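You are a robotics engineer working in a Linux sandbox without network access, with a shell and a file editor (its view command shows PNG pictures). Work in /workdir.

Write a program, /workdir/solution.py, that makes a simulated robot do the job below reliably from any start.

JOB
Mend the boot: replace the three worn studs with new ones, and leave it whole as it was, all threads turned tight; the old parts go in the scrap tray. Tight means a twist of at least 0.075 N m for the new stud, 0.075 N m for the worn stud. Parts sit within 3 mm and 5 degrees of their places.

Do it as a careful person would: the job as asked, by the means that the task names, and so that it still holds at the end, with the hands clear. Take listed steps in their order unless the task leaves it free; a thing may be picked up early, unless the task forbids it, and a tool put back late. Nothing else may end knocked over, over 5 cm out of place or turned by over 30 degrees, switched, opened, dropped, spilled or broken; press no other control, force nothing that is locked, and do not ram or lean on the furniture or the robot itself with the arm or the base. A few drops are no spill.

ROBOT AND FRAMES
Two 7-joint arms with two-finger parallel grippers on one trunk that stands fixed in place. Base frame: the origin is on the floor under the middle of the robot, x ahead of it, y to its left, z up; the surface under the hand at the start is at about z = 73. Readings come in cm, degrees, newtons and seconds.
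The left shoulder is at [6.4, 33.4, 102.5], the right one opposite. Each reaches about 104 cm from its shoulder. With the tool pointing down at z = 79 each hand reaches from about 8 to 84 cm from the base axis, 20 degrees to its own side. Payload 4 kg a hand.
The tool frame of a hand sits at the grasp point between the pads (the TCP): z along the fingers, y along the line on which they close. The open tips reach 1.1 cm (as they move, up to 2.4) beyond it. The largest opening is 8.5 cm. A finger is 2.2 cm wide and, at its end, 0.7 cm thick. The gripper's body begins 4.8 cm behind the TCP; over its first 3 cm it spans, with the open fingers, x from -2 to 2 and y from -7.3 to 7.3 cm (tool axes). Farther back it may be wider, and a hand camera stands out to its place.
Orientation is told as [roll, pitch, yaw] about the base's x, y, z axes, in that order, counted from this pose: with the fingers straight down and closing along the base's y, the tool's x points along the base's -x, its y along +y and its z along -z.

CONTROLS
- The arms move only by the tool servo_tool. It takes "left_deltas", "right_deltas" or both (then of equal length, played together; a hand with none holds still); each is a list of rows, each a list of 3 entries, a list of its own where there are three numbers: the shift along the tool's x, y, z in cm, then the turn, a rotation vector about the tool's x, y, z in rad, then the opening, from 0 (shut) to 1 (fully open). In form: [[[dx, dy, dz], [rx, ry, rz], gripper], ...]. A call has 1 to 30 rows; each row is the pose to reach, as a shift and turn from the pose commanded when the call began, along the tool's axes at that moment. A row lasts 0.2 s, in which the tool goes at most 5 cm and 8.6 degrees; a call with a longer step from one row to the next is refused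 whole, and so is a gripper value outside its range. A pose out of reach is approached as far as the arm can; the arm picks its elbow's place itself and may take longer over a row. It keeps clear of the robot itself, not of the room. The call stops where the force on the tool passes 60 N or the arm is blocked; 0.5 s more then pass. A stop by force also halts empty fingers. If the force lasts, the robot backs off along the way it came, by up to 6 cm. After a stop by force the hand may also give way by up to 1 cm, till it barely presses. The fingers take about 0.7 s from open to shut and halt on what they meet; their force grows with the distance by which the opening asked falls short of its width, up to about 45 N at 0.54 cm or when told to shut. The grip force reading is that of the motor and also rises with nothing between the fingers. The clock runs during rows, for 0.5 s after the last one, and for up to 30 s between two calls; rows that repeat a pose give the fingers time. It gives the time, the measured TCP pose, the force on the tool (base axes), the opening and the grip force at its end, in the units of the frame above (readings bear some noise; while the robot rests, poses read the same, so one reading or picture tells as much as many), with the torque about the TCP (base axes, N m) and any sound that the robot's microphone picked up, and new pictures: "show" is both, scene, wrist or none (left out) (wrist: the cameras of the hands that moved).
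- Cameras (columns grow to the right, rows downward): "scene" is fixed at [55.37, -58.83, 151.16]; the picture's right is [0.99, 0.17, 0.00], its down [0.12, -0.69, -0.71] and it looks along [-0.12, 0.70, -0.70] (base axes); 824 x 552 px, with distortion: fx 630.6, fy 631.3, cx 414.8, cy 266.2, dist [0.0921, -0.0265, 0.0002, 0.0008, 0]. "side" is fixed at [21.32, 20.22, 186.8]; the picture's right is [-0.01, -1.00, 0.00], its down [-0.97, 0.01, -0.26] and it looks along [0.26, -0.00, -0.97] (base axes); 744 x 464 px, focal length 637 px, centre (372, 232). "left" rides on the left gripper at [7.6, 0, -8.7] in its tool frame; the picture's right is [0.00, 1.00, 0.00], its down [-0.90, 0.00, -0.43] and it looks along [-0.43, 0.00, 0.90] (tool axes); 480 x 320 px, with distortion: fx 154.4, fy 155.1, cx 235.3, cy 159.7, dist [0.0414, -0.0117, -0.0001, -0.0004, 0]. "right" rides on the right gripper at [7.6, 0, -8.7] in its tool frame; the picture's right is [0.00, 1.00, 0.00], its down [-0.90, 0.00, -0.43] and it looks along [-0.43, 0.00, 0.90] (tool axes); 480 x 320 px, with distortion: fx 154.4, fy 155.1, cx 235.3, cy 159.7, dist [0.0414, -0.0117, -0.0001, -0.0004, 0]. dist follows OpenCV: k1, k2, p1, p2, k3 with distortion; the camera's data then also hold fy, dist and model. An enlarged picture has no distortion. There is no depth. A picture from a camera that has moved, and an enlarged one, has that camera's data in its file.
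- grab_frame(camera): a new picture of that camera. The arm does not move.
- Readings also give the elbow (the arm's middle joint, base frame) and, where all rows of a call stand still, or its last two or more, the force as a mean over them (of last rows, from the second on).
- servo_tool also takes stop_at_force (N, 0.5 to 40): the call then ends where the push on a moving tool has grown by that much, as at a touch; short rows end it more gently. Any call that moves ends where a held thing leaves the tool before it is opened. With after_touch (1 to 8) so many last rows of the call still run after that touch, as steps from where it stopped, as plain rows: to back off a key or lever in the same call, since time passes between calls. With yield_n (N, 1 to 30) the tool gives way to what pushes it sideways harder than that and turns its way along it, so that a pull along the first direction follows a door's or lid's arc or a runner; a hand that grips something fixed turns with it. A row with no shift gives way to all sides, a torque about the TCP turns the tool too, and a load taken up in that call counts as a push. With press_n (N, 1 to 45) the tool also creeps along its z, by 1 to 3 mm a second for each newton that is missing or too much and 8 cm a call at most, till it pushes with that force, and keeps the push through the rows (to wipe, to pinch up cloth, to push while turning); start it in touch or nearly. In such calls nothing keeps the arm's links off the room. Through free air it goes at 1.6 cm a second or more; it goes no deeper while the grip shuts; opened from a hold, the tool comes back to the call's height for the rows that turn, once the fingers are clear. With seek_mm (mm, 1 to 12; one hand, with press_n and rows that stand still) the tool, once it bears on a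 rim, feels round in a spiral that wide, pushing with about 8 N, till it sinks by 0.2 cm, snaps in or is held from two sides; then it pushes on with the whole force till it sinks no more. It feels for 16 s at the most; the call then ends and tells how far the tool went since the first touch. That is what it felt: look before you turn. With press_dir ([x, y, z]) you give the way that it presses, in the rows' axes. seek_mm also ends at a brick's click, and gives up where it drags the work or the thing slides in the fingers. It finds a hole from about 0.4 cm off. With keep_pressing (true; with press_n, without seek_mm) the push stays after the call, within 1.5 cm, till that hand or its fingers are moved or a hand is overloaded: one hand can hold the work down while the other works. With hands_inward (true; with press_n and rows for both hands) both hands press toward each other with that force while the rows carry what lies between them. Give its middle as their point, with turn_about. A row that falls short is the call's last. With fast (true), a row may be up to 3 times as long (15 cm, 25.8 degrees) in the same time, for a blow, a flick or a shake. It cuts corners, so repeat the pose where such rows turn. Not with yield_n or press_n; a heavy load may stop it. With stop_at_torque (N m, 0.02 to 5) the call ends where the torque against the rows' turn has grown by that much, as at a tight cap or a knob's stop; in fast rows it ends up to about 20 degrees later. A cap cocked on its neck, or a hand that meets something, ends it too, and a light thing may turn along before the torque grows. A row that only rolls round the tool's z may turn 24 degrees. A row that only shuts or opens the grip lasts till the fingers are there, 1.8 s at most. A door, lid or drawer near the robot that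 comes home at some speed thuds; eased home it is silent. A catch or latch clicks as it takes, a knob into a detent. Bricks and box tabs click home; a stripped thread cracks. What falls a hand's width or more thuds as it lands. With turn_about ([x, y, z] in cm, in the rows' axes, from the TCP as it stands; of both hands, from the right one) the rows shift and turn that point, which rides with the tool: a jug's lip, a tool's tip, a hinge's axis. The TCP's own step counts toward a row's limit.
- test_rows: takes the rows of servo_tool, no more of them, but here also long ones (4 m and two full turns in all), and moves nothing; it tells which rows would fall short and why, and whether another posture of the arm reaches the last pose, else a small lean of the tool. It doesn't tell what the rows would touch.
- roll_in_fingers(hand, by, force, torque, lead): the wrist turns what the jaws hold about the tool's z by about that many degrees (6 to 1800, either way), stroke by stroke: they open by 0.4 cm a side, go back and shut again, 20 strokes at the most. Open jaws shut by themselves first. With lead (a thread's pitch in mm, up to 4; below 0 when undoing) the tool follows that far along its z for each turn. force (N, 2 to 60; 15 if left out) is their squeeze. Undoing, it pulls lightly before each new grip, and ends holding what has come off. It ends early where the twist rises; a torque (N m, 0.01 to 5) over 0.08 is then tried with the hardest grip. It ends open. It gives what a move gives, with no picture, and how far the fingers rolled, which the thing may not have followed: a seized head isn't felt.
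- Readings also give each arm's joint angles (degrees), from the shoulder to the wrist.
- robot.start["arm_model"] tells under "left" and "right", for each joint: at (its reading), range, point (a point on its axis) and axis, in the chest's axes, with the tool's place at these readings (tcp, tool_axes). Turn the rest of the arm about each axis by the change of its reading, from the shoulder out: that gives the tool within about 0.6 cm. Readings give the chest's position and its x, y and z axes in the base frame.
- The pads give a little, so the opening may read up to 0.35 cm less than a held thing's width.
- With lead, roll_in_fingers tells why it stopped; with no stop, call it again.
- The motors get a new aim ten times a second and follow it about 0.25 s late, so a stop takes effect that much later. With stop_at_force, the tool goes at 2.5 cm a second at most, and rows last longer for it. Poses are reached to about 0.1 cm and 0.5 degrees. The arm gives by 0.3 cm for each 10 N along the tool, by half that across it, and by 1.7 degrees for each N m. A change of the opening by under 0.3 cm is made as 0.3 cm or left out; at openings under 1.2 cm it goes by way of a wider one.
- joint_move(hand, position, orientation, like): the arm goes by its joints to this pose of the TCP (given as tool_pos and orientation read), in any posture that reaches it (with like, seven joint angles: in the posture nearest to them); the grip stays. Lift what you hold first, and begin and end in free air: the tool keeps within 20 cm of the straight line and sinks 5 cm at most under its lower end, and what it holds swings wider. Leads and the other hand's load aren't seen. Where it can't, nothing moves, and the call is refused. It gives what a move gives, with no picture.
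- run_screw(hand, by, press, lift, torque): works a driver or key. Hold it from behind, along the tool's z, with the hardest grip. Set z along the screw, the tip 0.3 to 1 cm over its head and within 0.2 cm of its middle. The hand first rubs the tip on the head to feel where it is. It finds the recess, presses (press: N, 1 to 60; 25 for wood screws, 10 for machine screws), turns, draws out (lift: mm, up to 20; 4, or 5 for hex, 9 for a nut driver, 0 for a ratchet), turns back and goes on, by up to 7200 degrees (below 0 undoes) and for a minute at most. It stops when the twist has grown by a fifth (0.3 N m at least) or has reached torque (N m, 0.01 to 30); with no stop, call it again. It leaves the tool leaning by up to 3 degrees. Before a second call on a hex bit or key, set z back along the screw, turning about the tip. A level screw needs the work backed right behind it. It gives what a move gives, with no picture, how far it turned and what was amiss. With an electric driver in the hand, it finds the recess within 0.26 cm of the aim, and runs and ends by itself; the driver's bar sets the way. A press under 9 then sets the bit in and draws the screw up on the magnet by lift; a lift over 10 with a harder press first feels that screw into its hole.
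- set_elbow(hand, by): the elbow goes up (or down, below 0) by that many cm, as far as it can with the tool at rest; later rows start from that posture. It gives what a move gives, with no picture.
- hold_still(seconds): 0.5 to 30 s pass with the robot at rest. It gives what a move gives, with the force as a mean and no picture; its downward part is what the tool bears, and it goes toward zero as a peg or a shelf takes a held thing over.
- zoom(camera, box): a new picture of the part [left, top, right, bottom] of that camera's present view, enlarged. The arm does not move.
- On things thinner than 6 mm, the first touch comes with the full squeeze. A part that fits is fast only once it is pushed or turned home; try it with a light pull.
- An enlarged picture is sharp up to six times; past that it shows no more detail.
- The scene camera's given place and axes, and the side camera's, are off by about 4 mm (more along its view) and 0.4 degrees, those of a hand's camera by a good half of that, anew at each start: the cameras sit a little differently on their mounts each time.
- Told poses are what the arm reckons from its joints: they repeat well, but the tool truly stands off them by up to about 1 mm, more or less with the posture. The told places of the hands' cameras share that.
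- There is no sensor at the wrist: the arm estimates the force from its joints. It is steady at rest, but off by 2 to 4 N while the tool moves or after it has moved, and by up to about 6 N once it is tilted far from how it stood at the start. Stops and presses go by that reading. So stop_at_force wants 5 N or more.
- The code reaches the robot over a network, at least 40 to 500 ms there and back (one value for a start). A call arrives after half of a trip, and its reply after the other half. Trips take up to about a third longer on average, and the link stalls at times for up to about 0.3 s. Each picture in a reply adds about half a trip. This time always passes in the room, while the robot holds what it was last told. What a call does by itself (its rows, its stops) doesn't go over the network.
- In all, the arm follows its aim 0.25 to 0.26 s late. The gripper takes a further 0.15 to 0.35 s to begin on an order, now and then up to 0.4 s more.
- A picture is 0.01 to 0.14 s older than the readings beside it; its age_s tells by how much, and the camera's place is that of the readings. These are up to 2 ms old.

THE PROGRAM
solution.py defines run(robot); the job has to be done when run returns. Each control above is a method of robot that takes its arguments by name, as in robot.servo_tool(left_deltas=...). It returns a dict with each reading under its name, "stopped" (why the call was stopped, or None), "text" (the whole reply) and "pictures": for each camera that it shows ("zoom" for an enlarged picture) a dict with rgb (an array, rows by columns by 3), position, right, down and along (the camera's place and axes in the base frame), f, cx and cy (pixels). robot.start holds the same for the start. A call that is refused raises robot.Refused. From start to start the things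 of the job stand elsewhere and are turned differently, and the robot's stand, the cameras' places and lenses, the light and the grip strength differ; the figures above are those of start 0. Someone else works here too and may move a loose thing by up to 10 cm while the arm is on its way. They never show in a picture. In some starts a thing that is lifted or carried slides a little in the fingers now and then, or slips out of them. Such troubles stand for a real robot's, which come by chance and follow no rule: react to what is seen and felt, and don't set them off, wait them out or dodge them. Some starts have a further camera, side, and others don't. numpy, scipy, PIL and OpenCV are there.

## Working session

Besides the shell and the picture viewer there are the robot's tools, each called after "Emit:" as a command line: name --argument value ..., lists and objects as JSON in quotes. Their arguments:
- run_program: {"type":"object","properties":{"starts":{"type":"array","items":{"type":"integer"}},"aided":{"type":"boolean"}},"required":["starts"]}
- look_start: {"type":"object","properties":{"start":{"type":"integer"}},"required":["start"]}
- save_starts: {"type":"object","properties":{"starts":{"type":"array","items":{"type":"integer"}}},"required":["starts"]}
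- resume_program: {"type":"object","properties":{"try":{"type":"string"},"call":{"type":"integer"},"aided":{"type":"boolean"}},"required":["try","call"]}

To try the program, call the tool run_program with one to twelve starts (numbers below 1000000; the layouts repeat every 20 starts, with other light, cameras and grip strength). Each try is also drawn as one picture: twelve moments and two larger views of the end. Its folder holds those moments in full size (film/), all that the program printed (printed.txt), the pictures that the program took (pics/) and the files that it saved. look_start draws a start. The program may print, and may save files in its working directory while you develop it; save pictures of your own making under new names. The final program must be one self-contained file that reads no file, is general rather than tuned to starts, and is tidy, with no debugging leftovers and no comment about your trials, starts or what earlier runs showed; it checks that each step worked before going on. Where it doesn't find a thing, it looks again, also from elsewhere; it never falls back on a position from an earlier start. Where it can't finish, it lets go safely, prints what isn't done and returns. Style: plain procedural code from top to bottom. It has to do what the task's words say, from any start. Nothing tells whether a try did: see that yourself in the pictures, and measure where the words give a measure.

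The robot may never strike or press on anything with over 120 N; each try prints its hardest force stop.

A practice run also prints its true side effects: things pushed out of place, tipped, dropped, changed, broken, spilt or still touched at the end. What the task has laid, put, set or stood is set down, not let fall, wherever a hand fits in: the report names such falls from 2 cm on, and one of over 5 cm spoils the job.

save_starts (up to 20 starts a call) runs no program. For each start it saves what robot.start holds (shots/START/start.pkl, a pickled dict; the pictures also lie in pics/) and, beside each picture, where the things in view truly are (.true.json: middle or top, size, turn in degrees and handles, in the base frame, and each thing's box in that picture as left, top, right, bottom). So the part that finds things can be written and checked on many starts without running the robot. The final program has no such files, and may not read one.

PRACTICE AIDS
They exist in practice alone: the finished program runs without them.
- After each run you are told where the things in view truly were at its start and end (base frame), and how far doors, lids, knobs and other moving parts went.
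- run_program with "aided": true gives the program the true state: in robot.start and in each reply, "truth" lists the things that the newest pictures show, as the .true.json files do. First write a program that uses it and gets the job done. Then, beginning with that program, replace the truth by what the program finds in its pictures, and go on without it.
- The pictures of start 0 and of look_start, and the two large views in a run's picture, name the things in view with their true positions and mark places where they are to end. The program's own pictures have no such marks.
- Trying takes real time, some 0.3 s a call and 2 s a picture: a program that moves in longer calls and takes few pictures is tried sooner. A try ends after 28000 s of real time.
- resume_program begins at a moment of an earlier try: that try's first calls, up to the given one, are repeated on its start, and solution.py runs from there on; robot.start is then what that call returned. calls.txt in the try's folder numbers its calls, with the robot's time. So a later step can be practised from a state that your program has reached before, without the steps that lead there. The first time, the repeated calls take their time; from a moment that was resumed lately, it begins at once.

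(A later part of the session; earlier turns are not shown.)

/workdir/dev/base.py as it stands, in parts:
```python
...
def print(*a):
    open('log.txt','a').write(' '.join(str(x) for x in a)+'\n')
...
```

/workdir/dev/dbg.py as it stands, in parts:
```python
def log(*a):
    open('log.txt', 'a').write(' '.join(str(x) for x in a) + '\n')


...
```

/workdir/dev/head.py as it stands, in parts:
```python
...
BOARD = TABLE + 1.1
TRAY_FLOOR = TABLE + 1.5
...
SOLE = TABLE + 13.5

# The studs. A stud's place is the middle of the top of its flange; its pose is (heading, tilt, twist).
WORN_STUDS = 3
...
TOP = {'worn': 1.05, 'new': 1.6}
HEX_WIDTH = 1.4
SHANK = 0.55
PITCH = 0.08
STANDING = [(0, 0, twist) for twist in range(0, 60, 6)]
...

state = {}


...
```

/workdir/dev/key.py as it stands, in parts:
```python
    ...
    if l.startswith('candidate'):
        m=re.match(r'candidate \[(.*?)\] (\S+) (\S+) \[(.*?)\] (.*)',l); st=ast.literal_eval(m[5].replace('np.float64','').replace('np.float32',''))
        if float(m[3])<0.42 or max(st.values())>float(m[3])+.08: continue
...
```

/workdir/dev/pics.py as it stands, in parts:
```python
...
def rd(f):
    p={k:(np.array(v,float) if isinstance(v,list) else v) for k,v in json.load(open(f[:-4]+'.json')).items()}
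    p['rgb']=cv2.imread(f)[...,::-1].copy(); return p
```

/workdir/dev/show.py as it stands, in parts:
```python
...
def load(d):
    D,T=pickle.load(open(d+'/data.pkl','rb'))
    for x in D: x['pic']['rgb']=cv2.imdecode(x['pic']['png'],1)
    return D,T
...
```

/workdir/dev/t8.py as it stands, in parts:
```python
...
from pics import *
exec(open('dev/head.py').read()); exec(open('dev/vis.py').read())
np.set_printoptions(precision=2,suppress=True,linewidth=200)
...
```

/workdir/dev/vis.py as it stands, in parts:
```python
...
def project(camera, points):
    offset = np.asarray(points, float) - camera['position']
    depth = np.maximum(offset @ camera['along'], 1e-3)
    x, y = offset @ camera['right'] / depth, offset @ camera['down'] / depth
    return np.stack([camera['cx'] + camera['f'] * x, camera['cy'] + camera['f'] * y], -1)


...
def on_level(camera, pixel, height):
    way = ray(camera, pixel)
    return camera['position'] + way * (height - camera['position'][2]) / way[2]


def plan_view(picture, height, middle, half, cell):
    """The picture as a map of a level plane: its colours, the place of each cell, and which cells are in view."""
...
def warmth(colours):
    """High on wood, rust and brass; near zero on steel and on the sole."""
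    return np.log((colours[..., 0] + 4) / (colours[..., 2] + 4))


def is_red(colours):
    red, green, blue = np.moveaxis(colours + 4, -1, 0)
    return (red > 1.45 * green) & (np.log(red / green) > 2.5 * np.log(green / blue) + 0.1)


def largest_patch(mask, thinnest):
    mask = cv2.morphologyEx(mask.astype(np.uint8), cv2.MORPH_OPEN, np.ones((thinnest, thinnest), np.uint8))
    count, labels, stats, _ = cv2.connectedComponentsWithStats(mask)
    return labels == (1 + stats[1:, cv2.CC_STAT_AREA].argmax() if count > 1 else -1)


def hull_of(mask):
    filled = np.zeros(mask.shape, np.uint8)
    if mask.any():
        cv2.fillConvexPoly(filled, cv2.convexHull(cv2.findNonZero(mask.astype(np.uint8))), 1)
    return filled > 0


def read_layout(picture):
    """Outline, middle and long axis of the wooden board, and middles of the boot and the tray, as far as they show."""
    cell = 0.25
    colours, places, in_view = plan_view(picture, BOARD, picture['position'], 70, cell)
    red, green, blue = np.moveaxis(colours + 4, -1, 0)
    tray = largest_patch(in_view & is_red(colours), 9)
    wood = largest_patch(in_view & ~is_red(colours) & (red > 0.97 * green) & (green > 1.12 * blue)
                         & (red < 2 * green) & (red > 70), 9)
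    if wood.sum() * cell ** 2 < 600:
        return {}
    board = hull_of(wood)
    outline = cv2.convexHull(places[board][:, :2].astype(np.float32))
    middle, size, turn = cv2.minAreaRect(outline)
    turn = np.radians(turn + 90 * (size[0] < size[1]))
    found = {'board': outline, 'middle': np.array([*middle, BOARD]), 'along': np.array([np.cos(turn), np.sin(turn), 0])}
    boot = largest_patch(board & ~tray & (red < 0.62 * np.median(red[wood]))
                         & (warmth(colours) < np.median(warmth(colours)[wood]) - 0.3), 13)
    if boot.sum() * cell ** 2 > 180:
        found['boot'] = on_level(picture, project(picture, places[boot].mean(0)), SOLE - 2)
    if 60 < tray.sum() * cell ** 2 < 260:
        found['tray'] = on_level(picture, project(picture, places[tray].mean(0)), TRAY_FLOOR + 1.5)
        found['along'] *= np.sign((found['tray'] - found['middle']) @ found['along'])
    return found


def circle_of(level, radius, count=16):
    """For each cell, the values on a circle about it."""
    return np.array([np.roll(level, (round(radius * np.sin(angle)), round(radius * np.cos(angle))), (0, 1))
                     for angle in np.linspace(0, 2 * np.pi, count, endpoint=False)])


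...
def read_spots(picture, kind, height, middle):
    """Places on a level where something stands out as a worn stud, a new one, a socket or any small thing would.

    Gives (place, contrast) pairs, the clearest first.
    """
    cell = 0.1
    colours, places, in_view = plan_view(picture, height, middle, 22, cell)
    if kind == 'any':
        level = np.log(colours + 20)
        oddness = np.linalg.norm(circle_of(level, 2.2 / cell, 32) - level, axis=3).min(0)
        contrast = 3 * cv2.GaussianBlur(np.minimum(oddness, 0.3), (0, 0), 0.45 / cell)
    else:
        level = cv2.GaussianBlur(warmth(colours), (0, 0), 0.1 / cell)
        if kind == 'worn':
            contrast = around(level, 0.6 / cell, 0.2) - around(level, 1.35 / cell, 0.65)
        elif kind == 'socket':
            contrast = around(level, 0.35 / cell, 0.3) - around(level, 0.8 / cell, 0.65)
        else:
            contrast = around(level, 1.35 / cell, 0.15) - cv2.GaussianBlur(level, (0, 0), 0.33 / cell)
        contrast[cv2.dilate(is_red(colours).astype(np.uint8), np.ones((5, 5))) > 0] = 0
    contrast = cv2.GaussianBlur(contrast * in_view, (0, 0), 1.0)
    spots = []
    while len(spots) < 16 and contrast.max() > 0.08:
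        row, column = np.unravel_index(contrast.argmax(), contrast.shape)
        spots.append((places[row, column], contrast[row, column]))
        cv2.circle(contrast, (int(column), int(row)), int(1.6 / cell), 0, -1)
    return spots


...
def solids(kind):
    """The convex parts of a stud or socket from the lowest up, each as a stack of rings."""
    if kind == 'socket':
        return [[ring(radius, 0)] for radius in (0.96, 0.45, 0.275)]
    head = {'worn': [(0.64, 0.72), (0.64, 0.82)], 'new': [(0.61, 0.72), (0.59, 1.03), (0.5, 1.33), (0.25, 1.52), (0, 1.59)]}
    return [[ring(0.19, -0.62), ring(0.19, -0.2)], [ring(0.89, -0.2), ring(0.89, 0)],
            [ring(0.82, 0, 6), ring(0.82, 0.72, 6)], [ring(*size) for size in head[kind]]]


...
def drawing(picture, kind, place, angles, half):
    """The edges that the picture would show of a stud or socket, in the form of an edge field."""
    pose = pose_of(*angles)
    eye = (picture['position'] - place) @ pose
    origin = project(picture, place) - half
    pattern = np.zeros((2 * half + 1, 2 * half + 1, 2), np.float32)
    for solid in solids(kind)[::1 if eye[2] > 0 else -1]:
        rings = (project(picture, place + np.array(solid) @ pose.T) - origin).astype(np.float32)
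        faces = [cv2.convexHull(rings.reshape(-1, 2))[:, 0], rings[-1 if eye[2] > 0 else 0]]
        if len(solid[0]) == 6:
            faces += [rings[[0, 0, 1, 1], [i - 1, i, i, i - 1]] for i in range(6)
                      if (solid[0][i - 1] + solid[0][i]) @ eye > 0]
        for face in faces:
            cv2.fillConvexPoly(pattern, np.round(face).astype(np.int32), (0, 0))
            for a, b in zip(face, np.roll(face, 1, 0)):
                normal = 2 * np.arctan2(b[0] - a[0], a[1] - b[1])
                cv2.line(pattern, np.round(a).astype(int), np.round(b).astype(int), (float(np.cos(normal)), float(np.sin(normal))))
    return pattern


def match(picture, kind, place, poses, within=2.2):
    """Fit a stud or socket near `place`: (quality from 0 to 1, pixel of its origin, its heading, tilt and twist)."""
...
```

```bash
cd /workdir; grep -n 'TRUTH' runs/017_start3/log.txt | cut -c1-260 | sed 's/np.float64//g' | head -40; grep -h -o ' E -\?[0-9]*' runs/017_start*/log.txt | sort -k2 -n | uniq -c | sed -n '1p;$p'; for s in runs/017_*; do echo $s $(grep ' l ' $s/log.txt | grep -o ' E -\?[0-9]*' | sort -k2 -n | tail -1) $(grep -m1 layout $s/log.txt | cut -c1-60); done
```

```text
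24:TRUTH held [('worn', [49.7, 14.5, 86.8], -90.0, 0), ('foot', [51.8, 4.1, 80.3], -90.0, 0)]
57:TRUTH out [('worn', [49.4, 14.9, 88.6], 29.0, 1), ('foot', [51.8, 4.7, 80.3], -90.0, 0)]
69:TRUTH laid [('worn', [51.1, 28.8, 75.3], -29.0, 0), ('foot', [51.8, 4.7, 80.3], -90.0, 0)]
86:TRUTH held [('worn', [54.6, 2.5, 86.8], -90.0, 0), ('foot', [51.8, 4.7, 80.3], -90.0, 0)]
119:TRUTH out [('worn', [54.5, 2.5, 88.7], -153.0, 0), ('foot', [51.8, 4.7, 80.3], -90.0, 0)]
130:TRUTH laid [('worn', [52.2, 32.6, 75.3], -148.0, 0), ('foot', [51.8, 4.7, 80.3], -90.0, 0)]
148:TRUTH held [('worn', [49.2, -4.1, 86.8], -90.0, 0), ('foot', [51.8, 4.7, 80.3], -90.0, 0)]
181:TRUTH out [('worn', [49.1, -4.0, 88.6], -150.0, 1), ('foot', [51.7, 4.7, 80.3], -90.0, 0)]
192:TRUTH laid [('worn', [51.1, 28.8, 75.3], -29.0, 0), ('worn', [52.9, 26.8, 75.3], -149.0, 0), ('foot', [51.7, 4.7, 80.3], -90.0, 0)]
218:TRUTH held [('new ', [50.4, -26.9, 76.5], -90.0, 1), ('foot', [51.7, 4.7, 80.3], -90.0, 0)]
220:TRUTH out [('new ', [50.3, -26.9, 77.7], -90.0, 1), ('foot', [51.7, 4.7, 80.3], -90.0, 0)]
229:TRUTH over socket [('new ', [49.7, 15.0, 88.5], -131.0, 0), ('foot', [51.7, 4.7, 80.3], -90.0, 0)]
232:TRUTH on socket [('new ', [49.7, 15.1, 87.5], -131.0, 0), ('foot', [51.7, 4.7, 80.3], -90.0, 0)]
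235:TRUTH pulled [('new ', [49.7, 15.1, 87.4], -101.0, 0), ('foot', [51.7, 4.7, 80.3], -90.0, 0)]
254:TRUTH held [('new ', [49.7, 15.1, 87.4], -100.0, 0), ('foot', [51.7, 4.7, 80.3], -90.0, 0)]
272:TRUTH rolled [('new ', [49.7, 15.1, 87.1], -174.0, 0), ('foot', [51.7, 4.7, 80.3], -90.0, 0)]
274:TRUTH rolled [('new ', [49.7, 15.1, 87.1], -174.0, 0), ('foot', [51.7, 4.7, 80.3], -90.0, 0)]
302:TRUTH held [('new ', [50.4, -21.4, 76.5], -90.0, 0), ('foot', [51.7, 4.7, 80.3], -90.0, 0)]
304:TRUTH out [('new ', [50.4, -21.4, 77.7], -90.0, 0), ('foot', [51.7, 4.7, 80.3], -90.0, 0)]
311:TRUTH over socket [('new ', [54.5, 2.4, 88.5], -132.0, 0), ('foot', [51.7, 4.7, 80.3], -90.0, 0)]
314:TRUTH on socket [('new ', [54.5, 2.5, 87.5], -132.0, 0), ('foot', [51.7, 4.7, 80.3], -91.0, 0)]
317:TRUTH pulled [('new ', [54.5, 2.5, 87.4], -101.0, 0), ('foot', [51.7, 4.7, 80.3], -91.0, 0)]
338:TRUTH held [('new ', [54.5, 2.5, 87.4], -100.0, 0), ('foot', [51.7, 4.7, 80.3], -91.0, 0)]
356:TRUTH rolled [('new ', [54.5, 2.5, 87.1], -175.0, 0), ('foot', [51.7, 4.7, 80.3], -91.0, 0)]
358:TRUTH rolled [('new ', [54.5, 2.5, 87.1], -175.0, 0), ('foot', [51.7, 4.7, 80.3], -91.0, 0)]
383:TRUTH held [('new ', [50.4, -15.9, 76.5], -88.0, 1), ('foot', [51.7, 4.7, 80.3], -91.0, 0)]
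385:TRUTH out [('new ', [50.4, -15.9, 77.7], -88.0, 1), ('foot', [51.7, 4.7, 80.3], -91.0, 0)]
394:TRUTH over socket [('new ', [49.1, -4.1, 88.8], -124.0, 1), ('foot', [51.7, 4.7, 80.3], -91.0, 0)]
397:TRUTH on socket [('new ', [49.1, -4.1, 87.5], -125.0, 0), ('foot', [51.7, 4.7, 80.3], -90.0, 0)]
400:TRUTH pulled [('new ', [49.1, -4.1, 87.4], -94.0, 0), ('foot', [51.7, 4.7, 80.3], -90.0, 0)]
416:TRUTH held [('new ', [49.1, -4.1, 87.4], -92.0, 0), ('foot', [51.7, 4.7, 80.3], -90.0, 0)]
434:TRUTH rolled [('new ', [49.1, -4.1, 87.1], -168.0, 0), ('foot', [51.7, 4.7, 80.3], -90.0, 0)]
436:TRUTH rolled [('new ', [49.1, -4.1, 87.1], -168.0, 0), ('foot', [51.7, 4.7, 80.3], -90.0, 0)]
      1  E -54
      2  E 51
runs/017_start20 E 49 layout {'middle': [50.8, 9.7, 74.1], 'along': [0.0, 1.0, 0.0
runs/017_start23 E 46 layout {'middle': [51.5, 4.7, 74.1], 'along': [0.0, 1.0, 0.0
runs/017_start25 E 45 layout {'middle': [56.1, -0.9, 74.1], 'along': [0.0, 1.0, 0.
runs/017_start27 E 50 layout {'middle': [56.1, 14.4, 74.1], 'along': [0.0, 1.0, 0.
runs/017_start29 E 51 layout {'middle': [46.2, 9.3, 74.1], 'along': [0.0, 1.0, 0.0
runs/017_start3 E 45 layout {'middle': [51.7, 4.3, 74.1], 'along': [0.0, 1.0, 0.0
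runs/017_start30 E 44 layout {'middle': [54.8, 3.9, 74.1], 'along': [0.0, 1.0, 0.0
runs/017_start31 E 51 layout {'middle': [18.2, 54.8, 74.1], 'along': [1.0, -0.0, -
runs/017_start32 E 44 layout {'middle': [19.8, 53.2, 74.1], 'along': [1.0, -0.0, -
runs/017_start33 E 45 layout {'middle': [51.3, 4.2, 74.1], 'along': [0.0, 1.0, 0.0
runs/017_start34 E 49 layout {'middle': [17.2, 42.0, 74.1], 'along': [-0.0, -1.0,
runs/017_start38 E 46 layout {'middle': [61.2, 9.3, 74.1], 'along': [0.0, 1.0, 0.0
```

```bash
cd /workdir; sed -n 20,60p runs/017_start3/log.txt | cut -c1-200; for s in 31 32 34; do grep -n layout runs/017_start$s/log.txt; ls runs/017_start$s/pics | head -4; done
```

```text
felt [ 0.   -0.04  0.37]
  40.9 l back_off<take_hold [49.84, 14.59, 90.45] [0.1, -0.2, 29.9] F [0.8, 0.5, 0.6] M -0.12 gap 2.6 0.0 J [-15, 55, -77, 91, 55, 79, 81] E 43  
  42.8 l take_hold<take_out [49.75, 14.66, 89.03] [0.1, -0.2, 29.9] F [0.6, 0.1, 1.3] M 0.01 gap 2.6 0.1 J [-15, 56, -76, 92, 56, 77, 81] E 43  
  44.3 l set_gap<take_hold [49.75, 14.65, 89.03] [0.1, -0.2, 29.9] F [1.0, 0.2, 1.6] M -0.01 gap 1.4 40.6 J [-15, 56, -76, 92, 56, 77, 81] E 43  
TRUTH held [('worn', [49.7, 14.5, 86.8], -90.0, 0), ('foot', [51.8, 4.1, 80.3], -90.0, 0)]
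  50.1 l unscrew<take_out [49.9, 14.49, 89.24] [0.0, -0.4, -30.2] F [0.5, -2.1, -7.2] M -0.05 gap 1.4 40.7 J [65, 54, 81, 96, -55, 79, -124] E 1  
  51.8 l lift_free<unscrew [49.74, 14.5, 89.24] [0.0, -0.4, -30.1] F [-1.3, -1.4, -2.1] M -0.03 gap 1.4 40.5 J [65, 54, 81, 96, -55, 79, -124] E 1 STOP stopped in row 4 (left hand): the force on the t
  53.3 l lift_free<unscrew [49.75, 14.5, 89.24] [0.0, -0.4, -30.2] F [-0.8, -2.6, -1.4] M -0.02 gap 1.4 40.6 J [65, 54, 81, 96, -55, 79, -124] E 2 STOP stopped in row 3 (left hand): the force on the t
  54.6 l unscrew<take_out [49.76, 14.49, 89.24] [0.0, 0.0, -30.2] F [0.9, -4.6, -5.8] M 0.02 gap 1.4 40.4 J [65, 54, 81, 95, -55, 79, -125] E 2  
  60.7 l unscrew<take_out [49.72, 14.61, 89.1] [0.2, -0.1, 29.9] F [0.7, 1.0, 0.7] M -0.19 gap 2.6 0.1 J [-16, 59, -80, 92, 59, 81, 78] E 44  
  66.6 l unscrew<take_out [49.88, 14.5, 89.31] [-0.1, 0.1, -30.2] F [1.0, -2.2, -6.0] M -0.15 gap 1.44 40.9 J [64, 53, 79, 95, -53, 78, -126] E 2  
  68.3 l lift_free<unscrew [49.83, 14.49, 89.3] [-0.2, 0.2, -30.1] F [-1.6, -1.8, -1.3] M -0.11 gap 1.4 40.6 J [64, 53, 79, 95, -53, 78, -126] E 2 STOP stopped in row 4 (left hand): the force on the t
  69.8 l lift_free<unscrew [49.82, 14.49, 89.3] [-0.2, 0.1, -30.2] F [-1.5, -2.4, -1.0] M -0.11 gap 1.4 41.2 J [64, 53, 79, 95, -53, 78, -126] E 2 STOP stopped in row 3 (left hand): the force on the t
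  71.1 l unscrew<take_out [49.81, 14.48, 89.31] [0.1, 0.1, -30.3] F [2.1, -3.8, -5.6] M -0.12 gap 1.4 41.2 J [64, 53, 79, 95, -53, 78, -126] E 2  
  77.2 l unscrew<take_out [49.71, 14.7, 89.19] [0.0, -0.2, 29.6] F [0.0, -0.3, 0.4] M -0.2 gap 2.6 0.1 J [-16, 57, -78, 92, 57, 78, 80] E 43  
  83.1 l unscrew<take_out [49.9, 14.53, 89.4] [0.2, 0.0, -30.1] F [1.1, -1.8, -6.2] M -0.19 gap 1.44 40.9 J [64, 52, 77, 95, -52, 76, -127] E 3  
  84.7 l lift_free<unscrew [49.72, 14.53, 89.4] [0.2, 0.0, -30.0] F [-1.8, -1.2, -1.3] M -0.15 gap 1.4 40.9 J [64, 51, 77, 95, -51, 76, -127] E 3 STOP stopped in row 4 (left hand): the force on the to
  86.2 l lift_free<unscrew [49.72, 14.53, 89.4] [0.1, 0.0, -30.1] F [-1.2, -2.2, -1.3] M -0.15 gap 1.4 40.5 J [64, 51, 77, 95, -51, 76, -127] E 3 STOP stopped in row 4 (left hand): the force on the to
  87.5 l unscrew<take_out [49.72, 14.53, 89.4] [0.2, 0.0, -30.1] F [-0.3, -2.4, -5.4] M -0.15 gap 1.4 41.1 J [64, 51, 77, 95, -51, 76, -127] E 3  
  93.5 l unscrew<take_out [49.78, 14.7, 89.25] [0.2, -0.3, 29.8] F [-0.7, -0.3, 0.7] M -0.19 gap 2.6 0.0 J [-15, 54, -74, 92, 54, 75, 82] E 42  
  99.4 l unscrew<take_out [49.85, 14.61, 89.42] [0.0, -0.2, -30.2] F [2.9, -0.3, -1.0] M -0.18 gap 1.4 40.2 J [65, 54, 81, 95, -55, 79, -124] E 2  
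  101.1 l lift_free<unscrew [49.7, 14.62, 89.42] [0.0, 0.2, -30.1] F [-1.7, 1.0, -0.6] M -0.09 gap 1.4 40.4 J [65, 54, 81, 95, -54, 80, -125] E 2 STOP stopped in row 4 (left hand): the force on the to
  102.8 l lift_free<unscrew [49.7, 14.62, 89.42] [-0.1, 0.2, -30.1] F [-2.2, 1.1, -0.7] M -0.09 gap 1.4 40.7 J [65, 54, 81, 95, -54, 80, -125] E 2 STOP stopped in row 4 (left hand): the force on the t
  104.0 l unscrew<take_out [49.69, 14.62, 89.42] [0.1, -0.1, -30.0] F [-3.3, 0.9, -3.8] M -0.08 gap 1.4 41.1 J [65, 54, 81, 95, -54, 79, -125] E 2  
  110.1 l unscrew<take_out [49.8, 14.71, 89.33] [0.0, -0.4, 29.8] F [-0.1, -0.5, 0.4] M -0.09 gap 2.6 0.0 J [-16, 57, -79, 92, 58, 79, 79] E 43  
  115.9 l unscrew<take_out [49.87, 14.76, 89.52] [0.4, -0.3, -30.0] F [2.1, 1.7, -4.2] M -0.18 gap 1.4 40.6 J [65, 55, 83, 96, -55, 80, -124] E 1  
  117.6 l lift_free<unscrew [49.79, 14.76, 89.51] [0.2, -0.2, -30.2] F [-0.5, 1.7, -1.9] M -0.17 gap 1.4 40.4 J [65, 55, 82, 95, -55, 80, -124] E 1 STOP stopped in row 4 (left hand): the force on the 
  119.2 l lift_free<unscrew [49.79, 14.76, 89.51] [0.2, -0.2, -30.3] F [-0.3, 1.5, -0.3] M -0.18 gap 1.4 41.3 J [65, 55, 82, 95, -55, 80, -124] E 1 STOP stopped in row 3 (left hand): the force on the 
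  120.5 l unscrew<take_out [49.78, 14.76, 89.51] [0.4, -0.2, -30.2] F [2.6, 2.5, -4.2] M -0.2 gap 1.4 41.1 J [65, 55, 82, 96, -55, 80, -124] E 1  
  126.6 l unscrew<take_out [49.79, 14.72, 89.43] [0.0, 0.1, 29.9] F [-1.4, -0.6, 0.5] M -0.03 gap 2.6 0.0 J [-16, 56, -76, 92, 55, 77, 81] E 43  
  132.3 l unscrew<take_out [49.81, 14.83, 89.61] [0.4, 0.0, -29.8] F [0.1, 4.2, -6.8] M -0.26 gap 1.4 40.5 J [65, 54, 82, 95, -55, 80, -125] E 1  
  134.1 l lift_free<unscrew [49.71, 14.82, 89.6] [0.6, 0.0, -29.7] F [-0.2, 3.3, -7.6] M -0.22 gap 1.4 40.8 J [65, 54, 82, 95, -54, 80, -125] E 1 STOP stopped in row 4 (left hand): the force on the to
  135.9 l lift_free<unscrew [49.76, 14.85, 89.61] [0.2, -0.1, -30.1] F [-0.9, 2.8, -9.3] M -0.2 gap 1.4 40.9 J [65, 54, 82, 95, -54, 79, -124] E 2 STOP stopped in row 5 (left hand): the force on the t
  137.2 l unscrew<take_out [49.76, 14.8, 89.66] [0.2, -0.1, -30.2] F [-0.8, 2.4, -11.3] M -0.19 gap 1.4 40.8 J [65, 54, 82, 95, -54, 79, -125] E 2  
  143.4 l unscrew<take_out [49.75, 14.71, 89.75] [-0.1, 0.2, 29.7] F [-0.1, 0.7, 1.6] M -0.17 gap 2.6 0.6 J [-16, 56, -78, 92, 56, 78, 81] E 43  
  149.2 l unscrew<take_out [49.79, 14.68, 90.1] [-0.2, 0.0, -30.3] F [0.4, -0.4, 0.9] M -0.16 gap 1.4 40.5 J [64, 51, 78, 95, -51, 78, -127] E 3  
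  151.4 l lift_free<unscrew [49.83, 14.74, 91.3] [-0.1, 0.0, -30.3] F [0.1, -0.1, 0.5] M -0.17 gap 1.4 40.6 J [64, 50, 79, 94, -50, 79, -127] E 3  
TRUTH out [('worn', [49.4, 14.9, 88.6], 29.0, 1), ('foot', [51.8, 4.7, 80.3], -90.0, 0)]
  153.2 l rise<cross_to [49.79, 14.73, 93.24] [-0.1, 0.0, -30.4] F [-0.2, -0.1, 0.2] M -0.18 gap 1.4 41.1 J [64, 49, 80, 92, -48, 81, -129] E 4  
  154.7 l spin<cross_to [49.77, 14.74, 93.25] [0.1, 0.0, -69.4] F [-0.9, -0.2, -0.4] M -0.18 gap 1.4 40.5 J [55, 35, 53, 92, -30, 67, -106] E 13  
  156.8 l cross_to<fly [51.54, 30.4, 93.14] [0.1, 0.1, -69.3] F [0.3, 1.1, 0.8] M -0.12 gap 1.4 40.5 J [36, 33, 52, 95, -28, 65, -87] E 19  
6:layout {'middle': [18.2, 54.8, 74.1], 'along': [1.0, -0.0, -0.0], 'tray': [62.1, 40.4, 76.0]}
11:layout {'middle': [23.0, 66.8, 74.1], 'along': [1.0, -0.0, -0.0], 'tray': [62.1, 40.3, 76.0]}
17:layout {'middle': [59.8, 14.7, 74.1], 'along': [0.0, 1.0, 0.0], 'boot': [61.2, 13.8, 84.5], 'tray': [61.4, 41.0, 76.0]}
000_left.json
000_left.png
000_right.json
000_right.png
6:layout {'middle': [19.8, 53.2, 74.1], 'along': [1.0, -0.0, -0.0], 'tray': [61.8, 30.2, 76.0]}
8:layout {'middle': [30.4, 65.3, 74.1], 'along': [1.0, 0.0, 0.0], 'tray': [61.8, 30.2, 76.0]}
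14:layout {'middle': [61.0, 4.1, 74.1], 'along': [0.0, 1.0, 0.0], 'boot': [61.3, 3.7, 84.5], 'tray': [61.2, 30.2, 76.0]}
000_left.json
000_left.png
000_right.json
000_right.png
6:layout {'middle': [17.2, 42.0, 74.1], 'along': [-0.0, -1.0, -0.0], 'tray': [61.5, 40.1, 76.0]}
8:layout {'middle': [26.0, 66.1, 74.1], 'along': [1.0, -0.0, -0.0], 'tray': [61.5, 40.1, 76.0]}
14:layout {'middle': [60.1, 13.8, 74.1], 'along': [0.0, 1.0, 0.0], 'boot': [61.5, 13.1, 84.5], 'tray': [61.5, 40.0, 76.0]}
000_left.json
000_left.png
000_right.json
000_right.png
```

```bash
cd /workdir; cat > dev/slides.py <<'E'
import sys,re,ast,glob
for d in sorted(glob.glob('runs/'+sys.argv[1]+'_*')):
    last=None; out=[]
    for l in open(d+'/log.txt'):
        m=re.match(r'\s+(\S+) ([lr]) (\S+) (\[.*?\]) .* gap (\S+)',l)
        if m: last=(ast.literal_eval(m[4]),float(m[5])); continue
        m=re.match(r'TRUTH (held|out|over socket) (\[.*)',l)
        if m:
            L=[x for x in ast.literal_eval(m[2]) if x[0]!='foot']
            if not L: continue
            x=min(L,key=lambda x:(x[1][0]-last[0][0])**2+(x[1][1]-last[0][1])**2)
            out.append('%s%s%.1f%s'%(' | ' + x[0][0] if m[1]=='held' else '', ' ', last[0][2]-x[1][2], '' if abs(last[1]-1.4)<.05 else '(g%.2f)'%last[1]))
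    print(d[5:],''.join(out))
E
python3 dev/slides.py 017
```

```text
017_start20  | w 2.3 2.2 | w 2.3 2.3 | w 2.3 2.3 | n 2.0 1.9 1.9 | n 2.0 | n 1.9 2.0 2.0 | n 2.0 | n 2.1 2.0 2.0 | n 2.0
017_start23  | w 2.3 2.3 | w 2.3 2.2 | w 2.3 2.4 | n 2.0 2.0 2.0 | n 2.0 | n 2.0 2.0 2.0 | n 2.0 | n 2.0 2.0 2.0 | n 2.0
017_start25  | w 2.3 2.4 | w 2.3 2.3 | w 2.4 2.3 | n 2.0 2.0 2.0 | n 2.0 | n 2.1 2.0 2.0 | n 2.0 | n 2.0 2.0 2.0 | n 2.0
017_start27  | w 2.3 2.4 | w 2.3 2.3 | w 2.3 2.3 | n 2.0 2.0 2.3 | n 2.0(g1.45) | n 2.0 3.0(g1.15) 3.1(g1.03) | n 2.0 2.1 2.3 | n 2.0 | n 2.1 2.0 2.2 | n 2.0
017_start29  | w 2.3 2.3 | w 2.3 2.3 | w 2.3 2.6 | n 2.0 2.0 2.0 | n 2.0 | n 2.0 2.0 2.0 | n 2.0 | n 2.0 2.0 2.0 | n 2.0
017_start3  | w 2.2 2.7 | w 2.2 2.4 | w 2.3 2.3 | n 2.0 2.1 2.2 | n 2.1 | n 2.1 2.0 2.2 | n 2.1 | n 2.0 2.0 2.1 | n 2.0
017_start30  | w 2.3 2.3 | w 2.3 2.3 | w 2.3 2.2 | n 2.1 2.0 2.0 | n 2.0 | n 2.1 2.0 2.0 | n 2.0 | n 2.0 2.0 2.0 | n 2.1
017_start31  | w 2.4 2.6 | w 2.3 2.3 | w 2.3 2.3 | n 2.0 2.0 2.0 | n 2.1 | n 2.1 2.0 2.0 | n 2.0 2.1 2.0 | n 2.0 | n 2.0 2.0 2.0 | n 2.0
017_start32  | w 2.2 2.4 | w 2.3 2.5 | w 2.3 2.5 | n 2.0 2.0 2.1 | n 2.0 2.3 2.2 | n 2.2 | n 2.1 2.0 2.3 | n 2.2 | n 2.0 2.0 2.0 | n 2.1
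017_start33  | w 2.3 2.3 | w 2.4 2.4 | w 2.4 2.4 | n 2.0 2.0 1.9 | n 2.1 | n 2.0 2.0 1.9 | n 2.1 | n 2.0 2.1 2.0 | n 2.0
017_start34  | w 2.3 2.3 | w 2.3 2.2 | w 2.4 2.3 | n 2.0 2.0 2.0 | n 2.0 | n 2.0 2.0 2.0 | n 2.1 2.0 2.0 | n 2.1 | n 2.1 2.0 2.0 | n 2.0
017_start38  | w 2.3 2.3 | w 2.3 2.3 | w 2.3 2.3 | n 2.0 1.9 2.0 | n 2.0 2.0 2.0 | n 2.0 | n 2.0 2.0 2.0 | n 2.0 2.1 2.0 | n 2.0 | n 2.0 2.0 2.1 | n 2.0
```

```bash
cd /workdir; ls runs/017_start31/pics | head -20; cat dev/pics.py dev/mont.py; head -30 runs/017_start31/calls.txt | cut -c1-120
```

```text
000_left.json
000_left.png
000_right.json
000_right.png
000_scene.json
000_scene.png
000_side.json
000_side.png
008_zoom.json
008_zoom.png
014_zoom.json
014_zoom.png
020_zoom.json
020_zoom.png
022_zoom.json
022_zoom.png
025_zoom.json
025_zoom.png
027_zoom.json
027_zoom.png
import glob,json,cv2,numpy as np
def rd(f):
    p={k:(np.array(v,float) if isinstance(v,list) else v) for k,v in json.load(open(f[:-4]+'.json')).items()}
    p['rgb']=cv2.imread(f)[...,::-1].copy(); return p
import sys,cv2,numpy as np,glob
# mont.py out cols scale files...
out,cols,sc=sys.argv[1],int(sys.argv[2]),float(sys.argv[3])
fs=sys.argv[4:]
W,H=int(480*sc),int(320*sc)
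ims=[]
for f in fs:
    im=cv2.resize(cv2.imread(f),(W,H),interpolation=cv2.INTER_AREA if sc<1 else cv2.INTER_CUBIC)
    cv2.putText(im,f.split('/')[1][:12]+' '+f.split('/')[-1][:-4] if f.count('/')>1 else f,(3,12),0,0.4,(0,255,255),1)
    ims.append(im)
while len(ims)%cols: ims.append(np.zeros((H,W,3),np.uint8))
cv2.imwrite(out,np.vstack([np.hstack(ims[i:i+cols]) for i in range(0,len(ims),cols)]))
1 1.5 s servo_tool
2 4.0 s servo_tool
3 5.4 s servo_tool
4 8.1 s servo_tool
5 11.2 s servo_tool
6 11.2 s zoom
7 12.2 s servo_tool
8 14.2 s servo_tool
9 20.9 s joint_move
10 22.3 s servo_tool
11 22.3 s zoom
12 24.6 s servo_tool
13 25.8 s servo_tool
14 28.3 s servo_tool
15 30.5 s servo_tool
16 30.6 s zoom
17 32.8 s servo_tool
18 32.9 s zoom
19 34.8 s servo_tool
20 34.9 s zoom
21 36.9 s servo_tool
22 37.0 s zoom
23 40.9 s servo_tool
24 43.7 s servo_tool
25 45.6 s servo_tool
26 46.6 s servo_tool
27 46.6 s zoom
28 50.4 s servo_tool
29 50.4 s zoom
30 51.9 s servo_tool
```

```bash
cd /workdir; python3 dev/mont.py /tmp/m.png 3 0.85 $(for s in 31 32 34; do ls runs/017_start$s/pics/*zoom.png | head -3; done)
```

```text
(no output)
```

View /tmp/m.png

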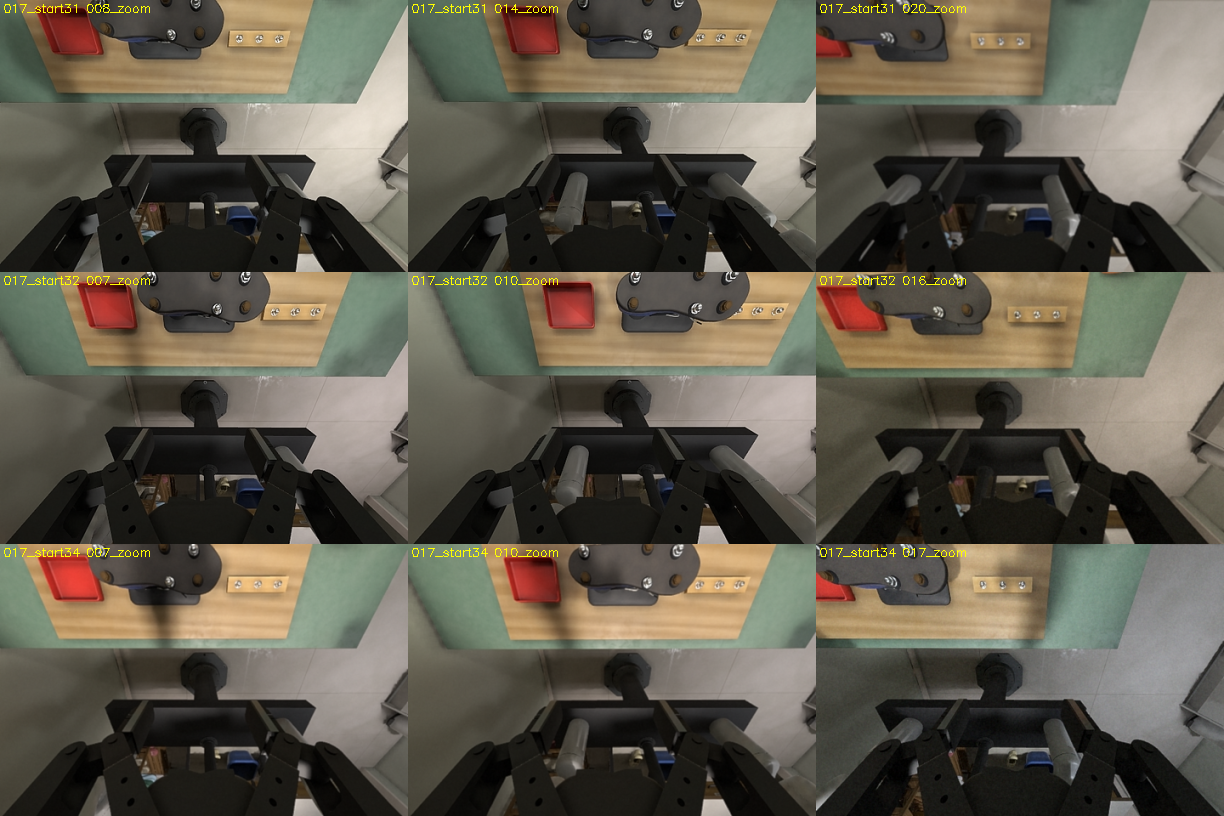

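```bash
cd /workdir; cp dev/vis.py dev/vis_d2.py; cp dev/arm.py dev/arm_d2.py; cp dev/job.py dev/job_d2.py; cp dev/head.py dev/head_d2.py
python3 - <<'E'
import re
def sub(path, pairs):
    s=open(path).read()
    for a,b in pairs:
        assert s.count(a)==1,(path,a,s.count(a))
        s=s.replace(a,b)
    open(path,'w').write(s)

sub('dev/head.py',[
("""# The studs. A stud's place""","""# The studs. A stud's place"""),
("""HEX_WIDTH = 1.4
""","""HEX_WIDTH = 1.4
STUD_AREA = 2.45
"""),
("""state = {}
""","""TRIES = 6

# What the program knows at present; note_start() names its parts.
state = {}
"""),
])

s=open('dev/vis.py').read()
a=s.index('def largest_patch'); b=s.index('def hull_of')
s=s[:a]+'''def opened(mask, thinnest):
    return cv2.morphologyEx(mask.astype(np.uint8), cv2.MORPH_OPEN, np.ones((thinnest, thinnest), np.uint8))


def grown(mask, cells):
    return cv2.dilate(mask.astype(np.uint8), np.ones((2 * cells + 1, 2 * cells + 1), np.uint8)) > 0


def largest_patch(mask, thinnest, within=True):
    """The patch of a mask that has the most cells `within` another one."""
    _, labels = cv2.connectedComponents(opened(mask, thinnest))
    sizes = np.bincount(labels[(labels > 0) & within], minlength=1)
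    return (labels > 0) & (labels == sizes.argmax())


'''+s[b:]
a=s.index('def read_layout'); b=s.index('def circle_of')
s=s[:a]+'''def read_layout(picture):
    """Middles of the tray and the boot, and outline, middle and long axis of the board under them; or None."""
    cell = 0.25
    colours, places, in_view = plan_view(picture, BOARD, picture['position'], 70, cell)
    red, green, blue = np.moveaxis(colours + 4, -1, 0)
    tray = largest_patch(in_view & is_red(colours), 9)
    wooden = ~is_red(colours) & (red > 0.97 * green) & (green > 1.12 * blue) & (red < 2 * green) & (red > 70)
    wood = largest_patch(in_view & wooden, 9, grown(tray, 12))
    if not 60 < tray.sum() * cell ** 2 < 260 or wood.sum() * cell ** 2 < 600:
        return None
    dark = (red < 0.62 * np.median(red[wood])) & (warmth(colours) < np.median(warmth(colours)[wood]) - 0.3)
    boot = largest_patch(hull_of(wood) & ~tray & dark, 13)
    if boot.sum() * cell ** 2 < 180:
        return None
    outline = cv2.convexHull(places[wood][:, :2].astype(np.float32))
    middle, size, turn = cv2.minAreaRect(outline)
    middle, turn = np.array([*middle, BOARD]), np.radians(turn + 90 * (size[0] < size[1]))
    along = np.array([np.cos(turn), np.sin(turn), 0])
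    return {'tray': on_level(picture, project(picture, places[tray].mean(0)), TRAY_FLOOR + 1.5),
            'boot': on_level(picture, project(picture, places[boot].mean(0)), SOLE - 2),
            'board': outline, 'middle': middle, 'along': along * np.sign((places[tray].mean(0) - middle) @ along)}


'''+s[b:]
open('dev/vis.py','w').write(s)
sub('dev/vis.py',[
("contrast[cv2.dilate(is_red(colours).astype(np.uint8), np.ones((5, 5))) > 0] = 0","contrast[grown(is_red(colours), 2)] = 0"),
("""    head = {'worn': [(0.64, 0.72), (0.64, 0.82)], 'new': [(0.61, 0.72), (0.59, 1.03), (0.5, 1.33), (0.25, 1.52), (0, 1.59)]}
""","""    head = {'worn': [(0.64, 0.72), (0.64, 0.82)],
            'new': [(0.61, 0.72), (0.59, 1.03), (0.5, 1.33), (0.25, 1.52), (0, 1.59)]}
"""),
("""                cv2.line(pattern, np.round(a).astype(int), np.round(b).astype(int), (float(np.cos(normal)), float(np.sin(normal))))
""","""                edge = float(np.cos(normal)), float(np.sin(normal))
                cv2.line(pattern, np.round(a).astype(int), np.round(b).astype(int), edge)
"""),
])
E
cat > /tmp/tl.py <<'E'
import sys,glob,re,ast,numpy as np
sys.path.insert(0,'/workdir/dev')
from pics import rd
src=open('/workdir/dev/head.py').read()+open('/workdir/dev/vis.py').read()
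G={};exec(src,G)
B={}
for i in range(20):
    import json
    t=json.load(open(glob.glob('/workdir/shots/%d/**/*scene.true.json'%i,recursive=True)[0]))
    t=t if isinstance(t,list) else t.get('things',t)
    B[i]=[x['centre'] for x in t if 'football' in x['name']][0]
n=0
for d in sorted(glob.glob('/workdir/runs/01[0-7]_*')):
    k=int(d.split('start')[1])%20
    for f in sorted(glob.glob(d+'/pics/*zoom.png'))[:4]:
        p=rd(f)
        if p['position'][2]<118: continue
        L=G['read_layout'](p); n+=1
        b=np.array(B[k])
        if L is None: print(f[14:],'None',p['position'].round(0)[:2]-b[:2].round(0)); continue
        e=[(L['boot']-b)[:2],(L['tray']-b)[:2]-[-.5,26],(L['middle']-b)[:2]-[-.5,0]]
        if np.abs(e).max()>1.5 or L['along'][1]<.999: print(f[14:],np.round(e,1).tolist(),L['along'].round(2),p['position'].round(0)[:2]-b[:2].round(0))
print(n)
E
python3 /tmp/tl.py
```

```text
010_start12/pics/007_zoom.png [[-1.1, -0.3], [0.2, 0.1], [-3.9, 0.2]] [-0.  1.  0.] [-10.   1.]
010_start12/pics/010_zoom.png [[-1.2, 0.6], [0.2, 0.2], [-4.0, 0.2]] [-0.  1.  0.] [-10.  16.]
010_start12/pics/016_zoom.png [[-2.1, -2.8], [-0.2, 0.4], [-4.0, -0.2]] [0. 1. 0.] [-10. -19.]
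010_start14/pics/007_zoom.png [[-1.2, -1.0], [-0.0, -0.3], [-4.1, -0.5]] [-0.  1.  0.] [-10.  -9.]
010_start14/pics/010_zoom.png [[-1.1, -0.3], [0.2, -0.3], [-3.9, -0.5]] [0. 1. 0.] [-10.   6.]
010_start14/pics/017_zoom.png None [-10. -29.]
010_start14/pics/019_zoom.png [[-0.7, -0.8], [-0.2, -0.2], [-1.5, -0.1]] [0. 1. 0.] [-5. -8.]
010_start15/pics/007_zoom.png [[-0.7, -0.0], [-0.1, 0.2], [-1.8, 0.2]] [0. 1. 0.] [-5.  6.]
010_start17/pics/007_zoom.png [[-0.7, -0.4], [-0.2, -0.3], [-1.7, -0.0]] [0. 1. 0.] [-5.  1.]
010_start18/pics/007_zoom.png [[-1.1, -0.6], [0.2, 0.2], [-4.0, -0.2]] [0. 1. 0.] [-10.  -4.]
010_start18/pics/010_zoom.png [[-1.0, 0.0], [0.3, 0.2], [-4.0, -0.2]] [0. 1. 0.] [-10.  11.]
010_start18/pics/016_zoom.png [[-1.4, -1.6], [-1.1, -0.4], [-4.2, -0.4]] [0. 1. 0.] [-10. -24.]
010_start18/pics/018_zoom.png None [-20.  -4.]
010_start21/pics/007_zoom.png [[1.6, -0.0], [0.3, 0.6], [0.4, 0.3]] [-0.  1.  0.] [10.  6.]
010_start28/pics/007_zoom.png [[-1.5, -0.1], [-0.2, 0.5], [-4.5, 0.5]] [0. 1. 0.] [-10.   1.]
011_start15/pics/007_zoom.png [[-0.6, 0.0], [-0.1, 0.2], [-1.7, 0.3]] [0. 1. 0.] [-5.  6.]
011_start17/pics/007_zoom.png [[-0.8, -0.3], [-0.2, -0.2], [-1.7, 0.0]] [0. 1. 0.] [-5.  1.]
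012_start4/pics/008_zoom.png [[-0.6, -0.2], [0.1, -0.2], [-1.5, -0.2]] [0. 1. 0.] [-5. -4.]
012_start8/pics/007_zoom.png [[-1.4, -0.3], [-0.1, -0.3], [-4.3, -0.4]] [0. 1. 0.] [-10.   1.]
017_start25/pics/007_zoom.png [[-0.5, 0.0], [0.1, 0.1], [-1.6, 0.2]] [0. 1. 0.] [-5.  6.]
017_start27/pics/007_zoom.png [[-0.6, -0.3], [-0.0, 0.4], [-1.6, 0.2]] [0. 1. 0.] [-5. -9.]
017_start31/pics/008_zoom.png [[-0.9, -0.4], [0.8, 0.3], [-3.6, 0.1]] [0. 1. 0.] [-10.  -8.]
017_start31/pics/014_zoom.png [[-0.9, 0.2], [0.8, 0.2], [-3.8, -0.1]] [0. 1. 0.] [-10.   6.]
017_start31/pics/020_zoom.png None [-10. -29.]
017_start31/pics/022_zoom.png [[-0.6, -0.3], [0.1, 0.9], [-1.5, 0.6]] [0. 1. 0.] [-5. -8.]
017_start32/pics/007_zoom.png [[-1.0, -0.0], [0.5, 0.1], [-3.9, -0.2]] [0. 1. 0.] [-10.   1.]
017_start32/pics/010_zoom.png [[-1.3, 0.3], [0.5, 0.1], [-3.9, -0.1]] [0. 1. 0.] [-10.  16.]
017_start32/pics/016_zoom.png [[-2.0, -2.1], [-0.4, 0.8], [-4.2, 0.1]] [0. 1. 0.] [-10. -19.]
017_start34/pics/007_zoom.png [[-1.1, -0.8], [0.2, 0.0], [-4.1, -0.1]] [0. 1. 0.] [-10.  -9.]
017_start34/pics/010_zoom.png [[-1.0, 0.4], [0.2, -0.0], [-4.0, -0.2]] [0. 1. 0.] [-10.   6.]
017_start34/pics/017_zoom.png None [-10. -29.]
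017_start38/pics/007_zoom.png [[-1.3, 0.0], [0.1, -0.1], [-4.1, 0.2]] [0. 1. 0.] [-10.  -4.]
86
```

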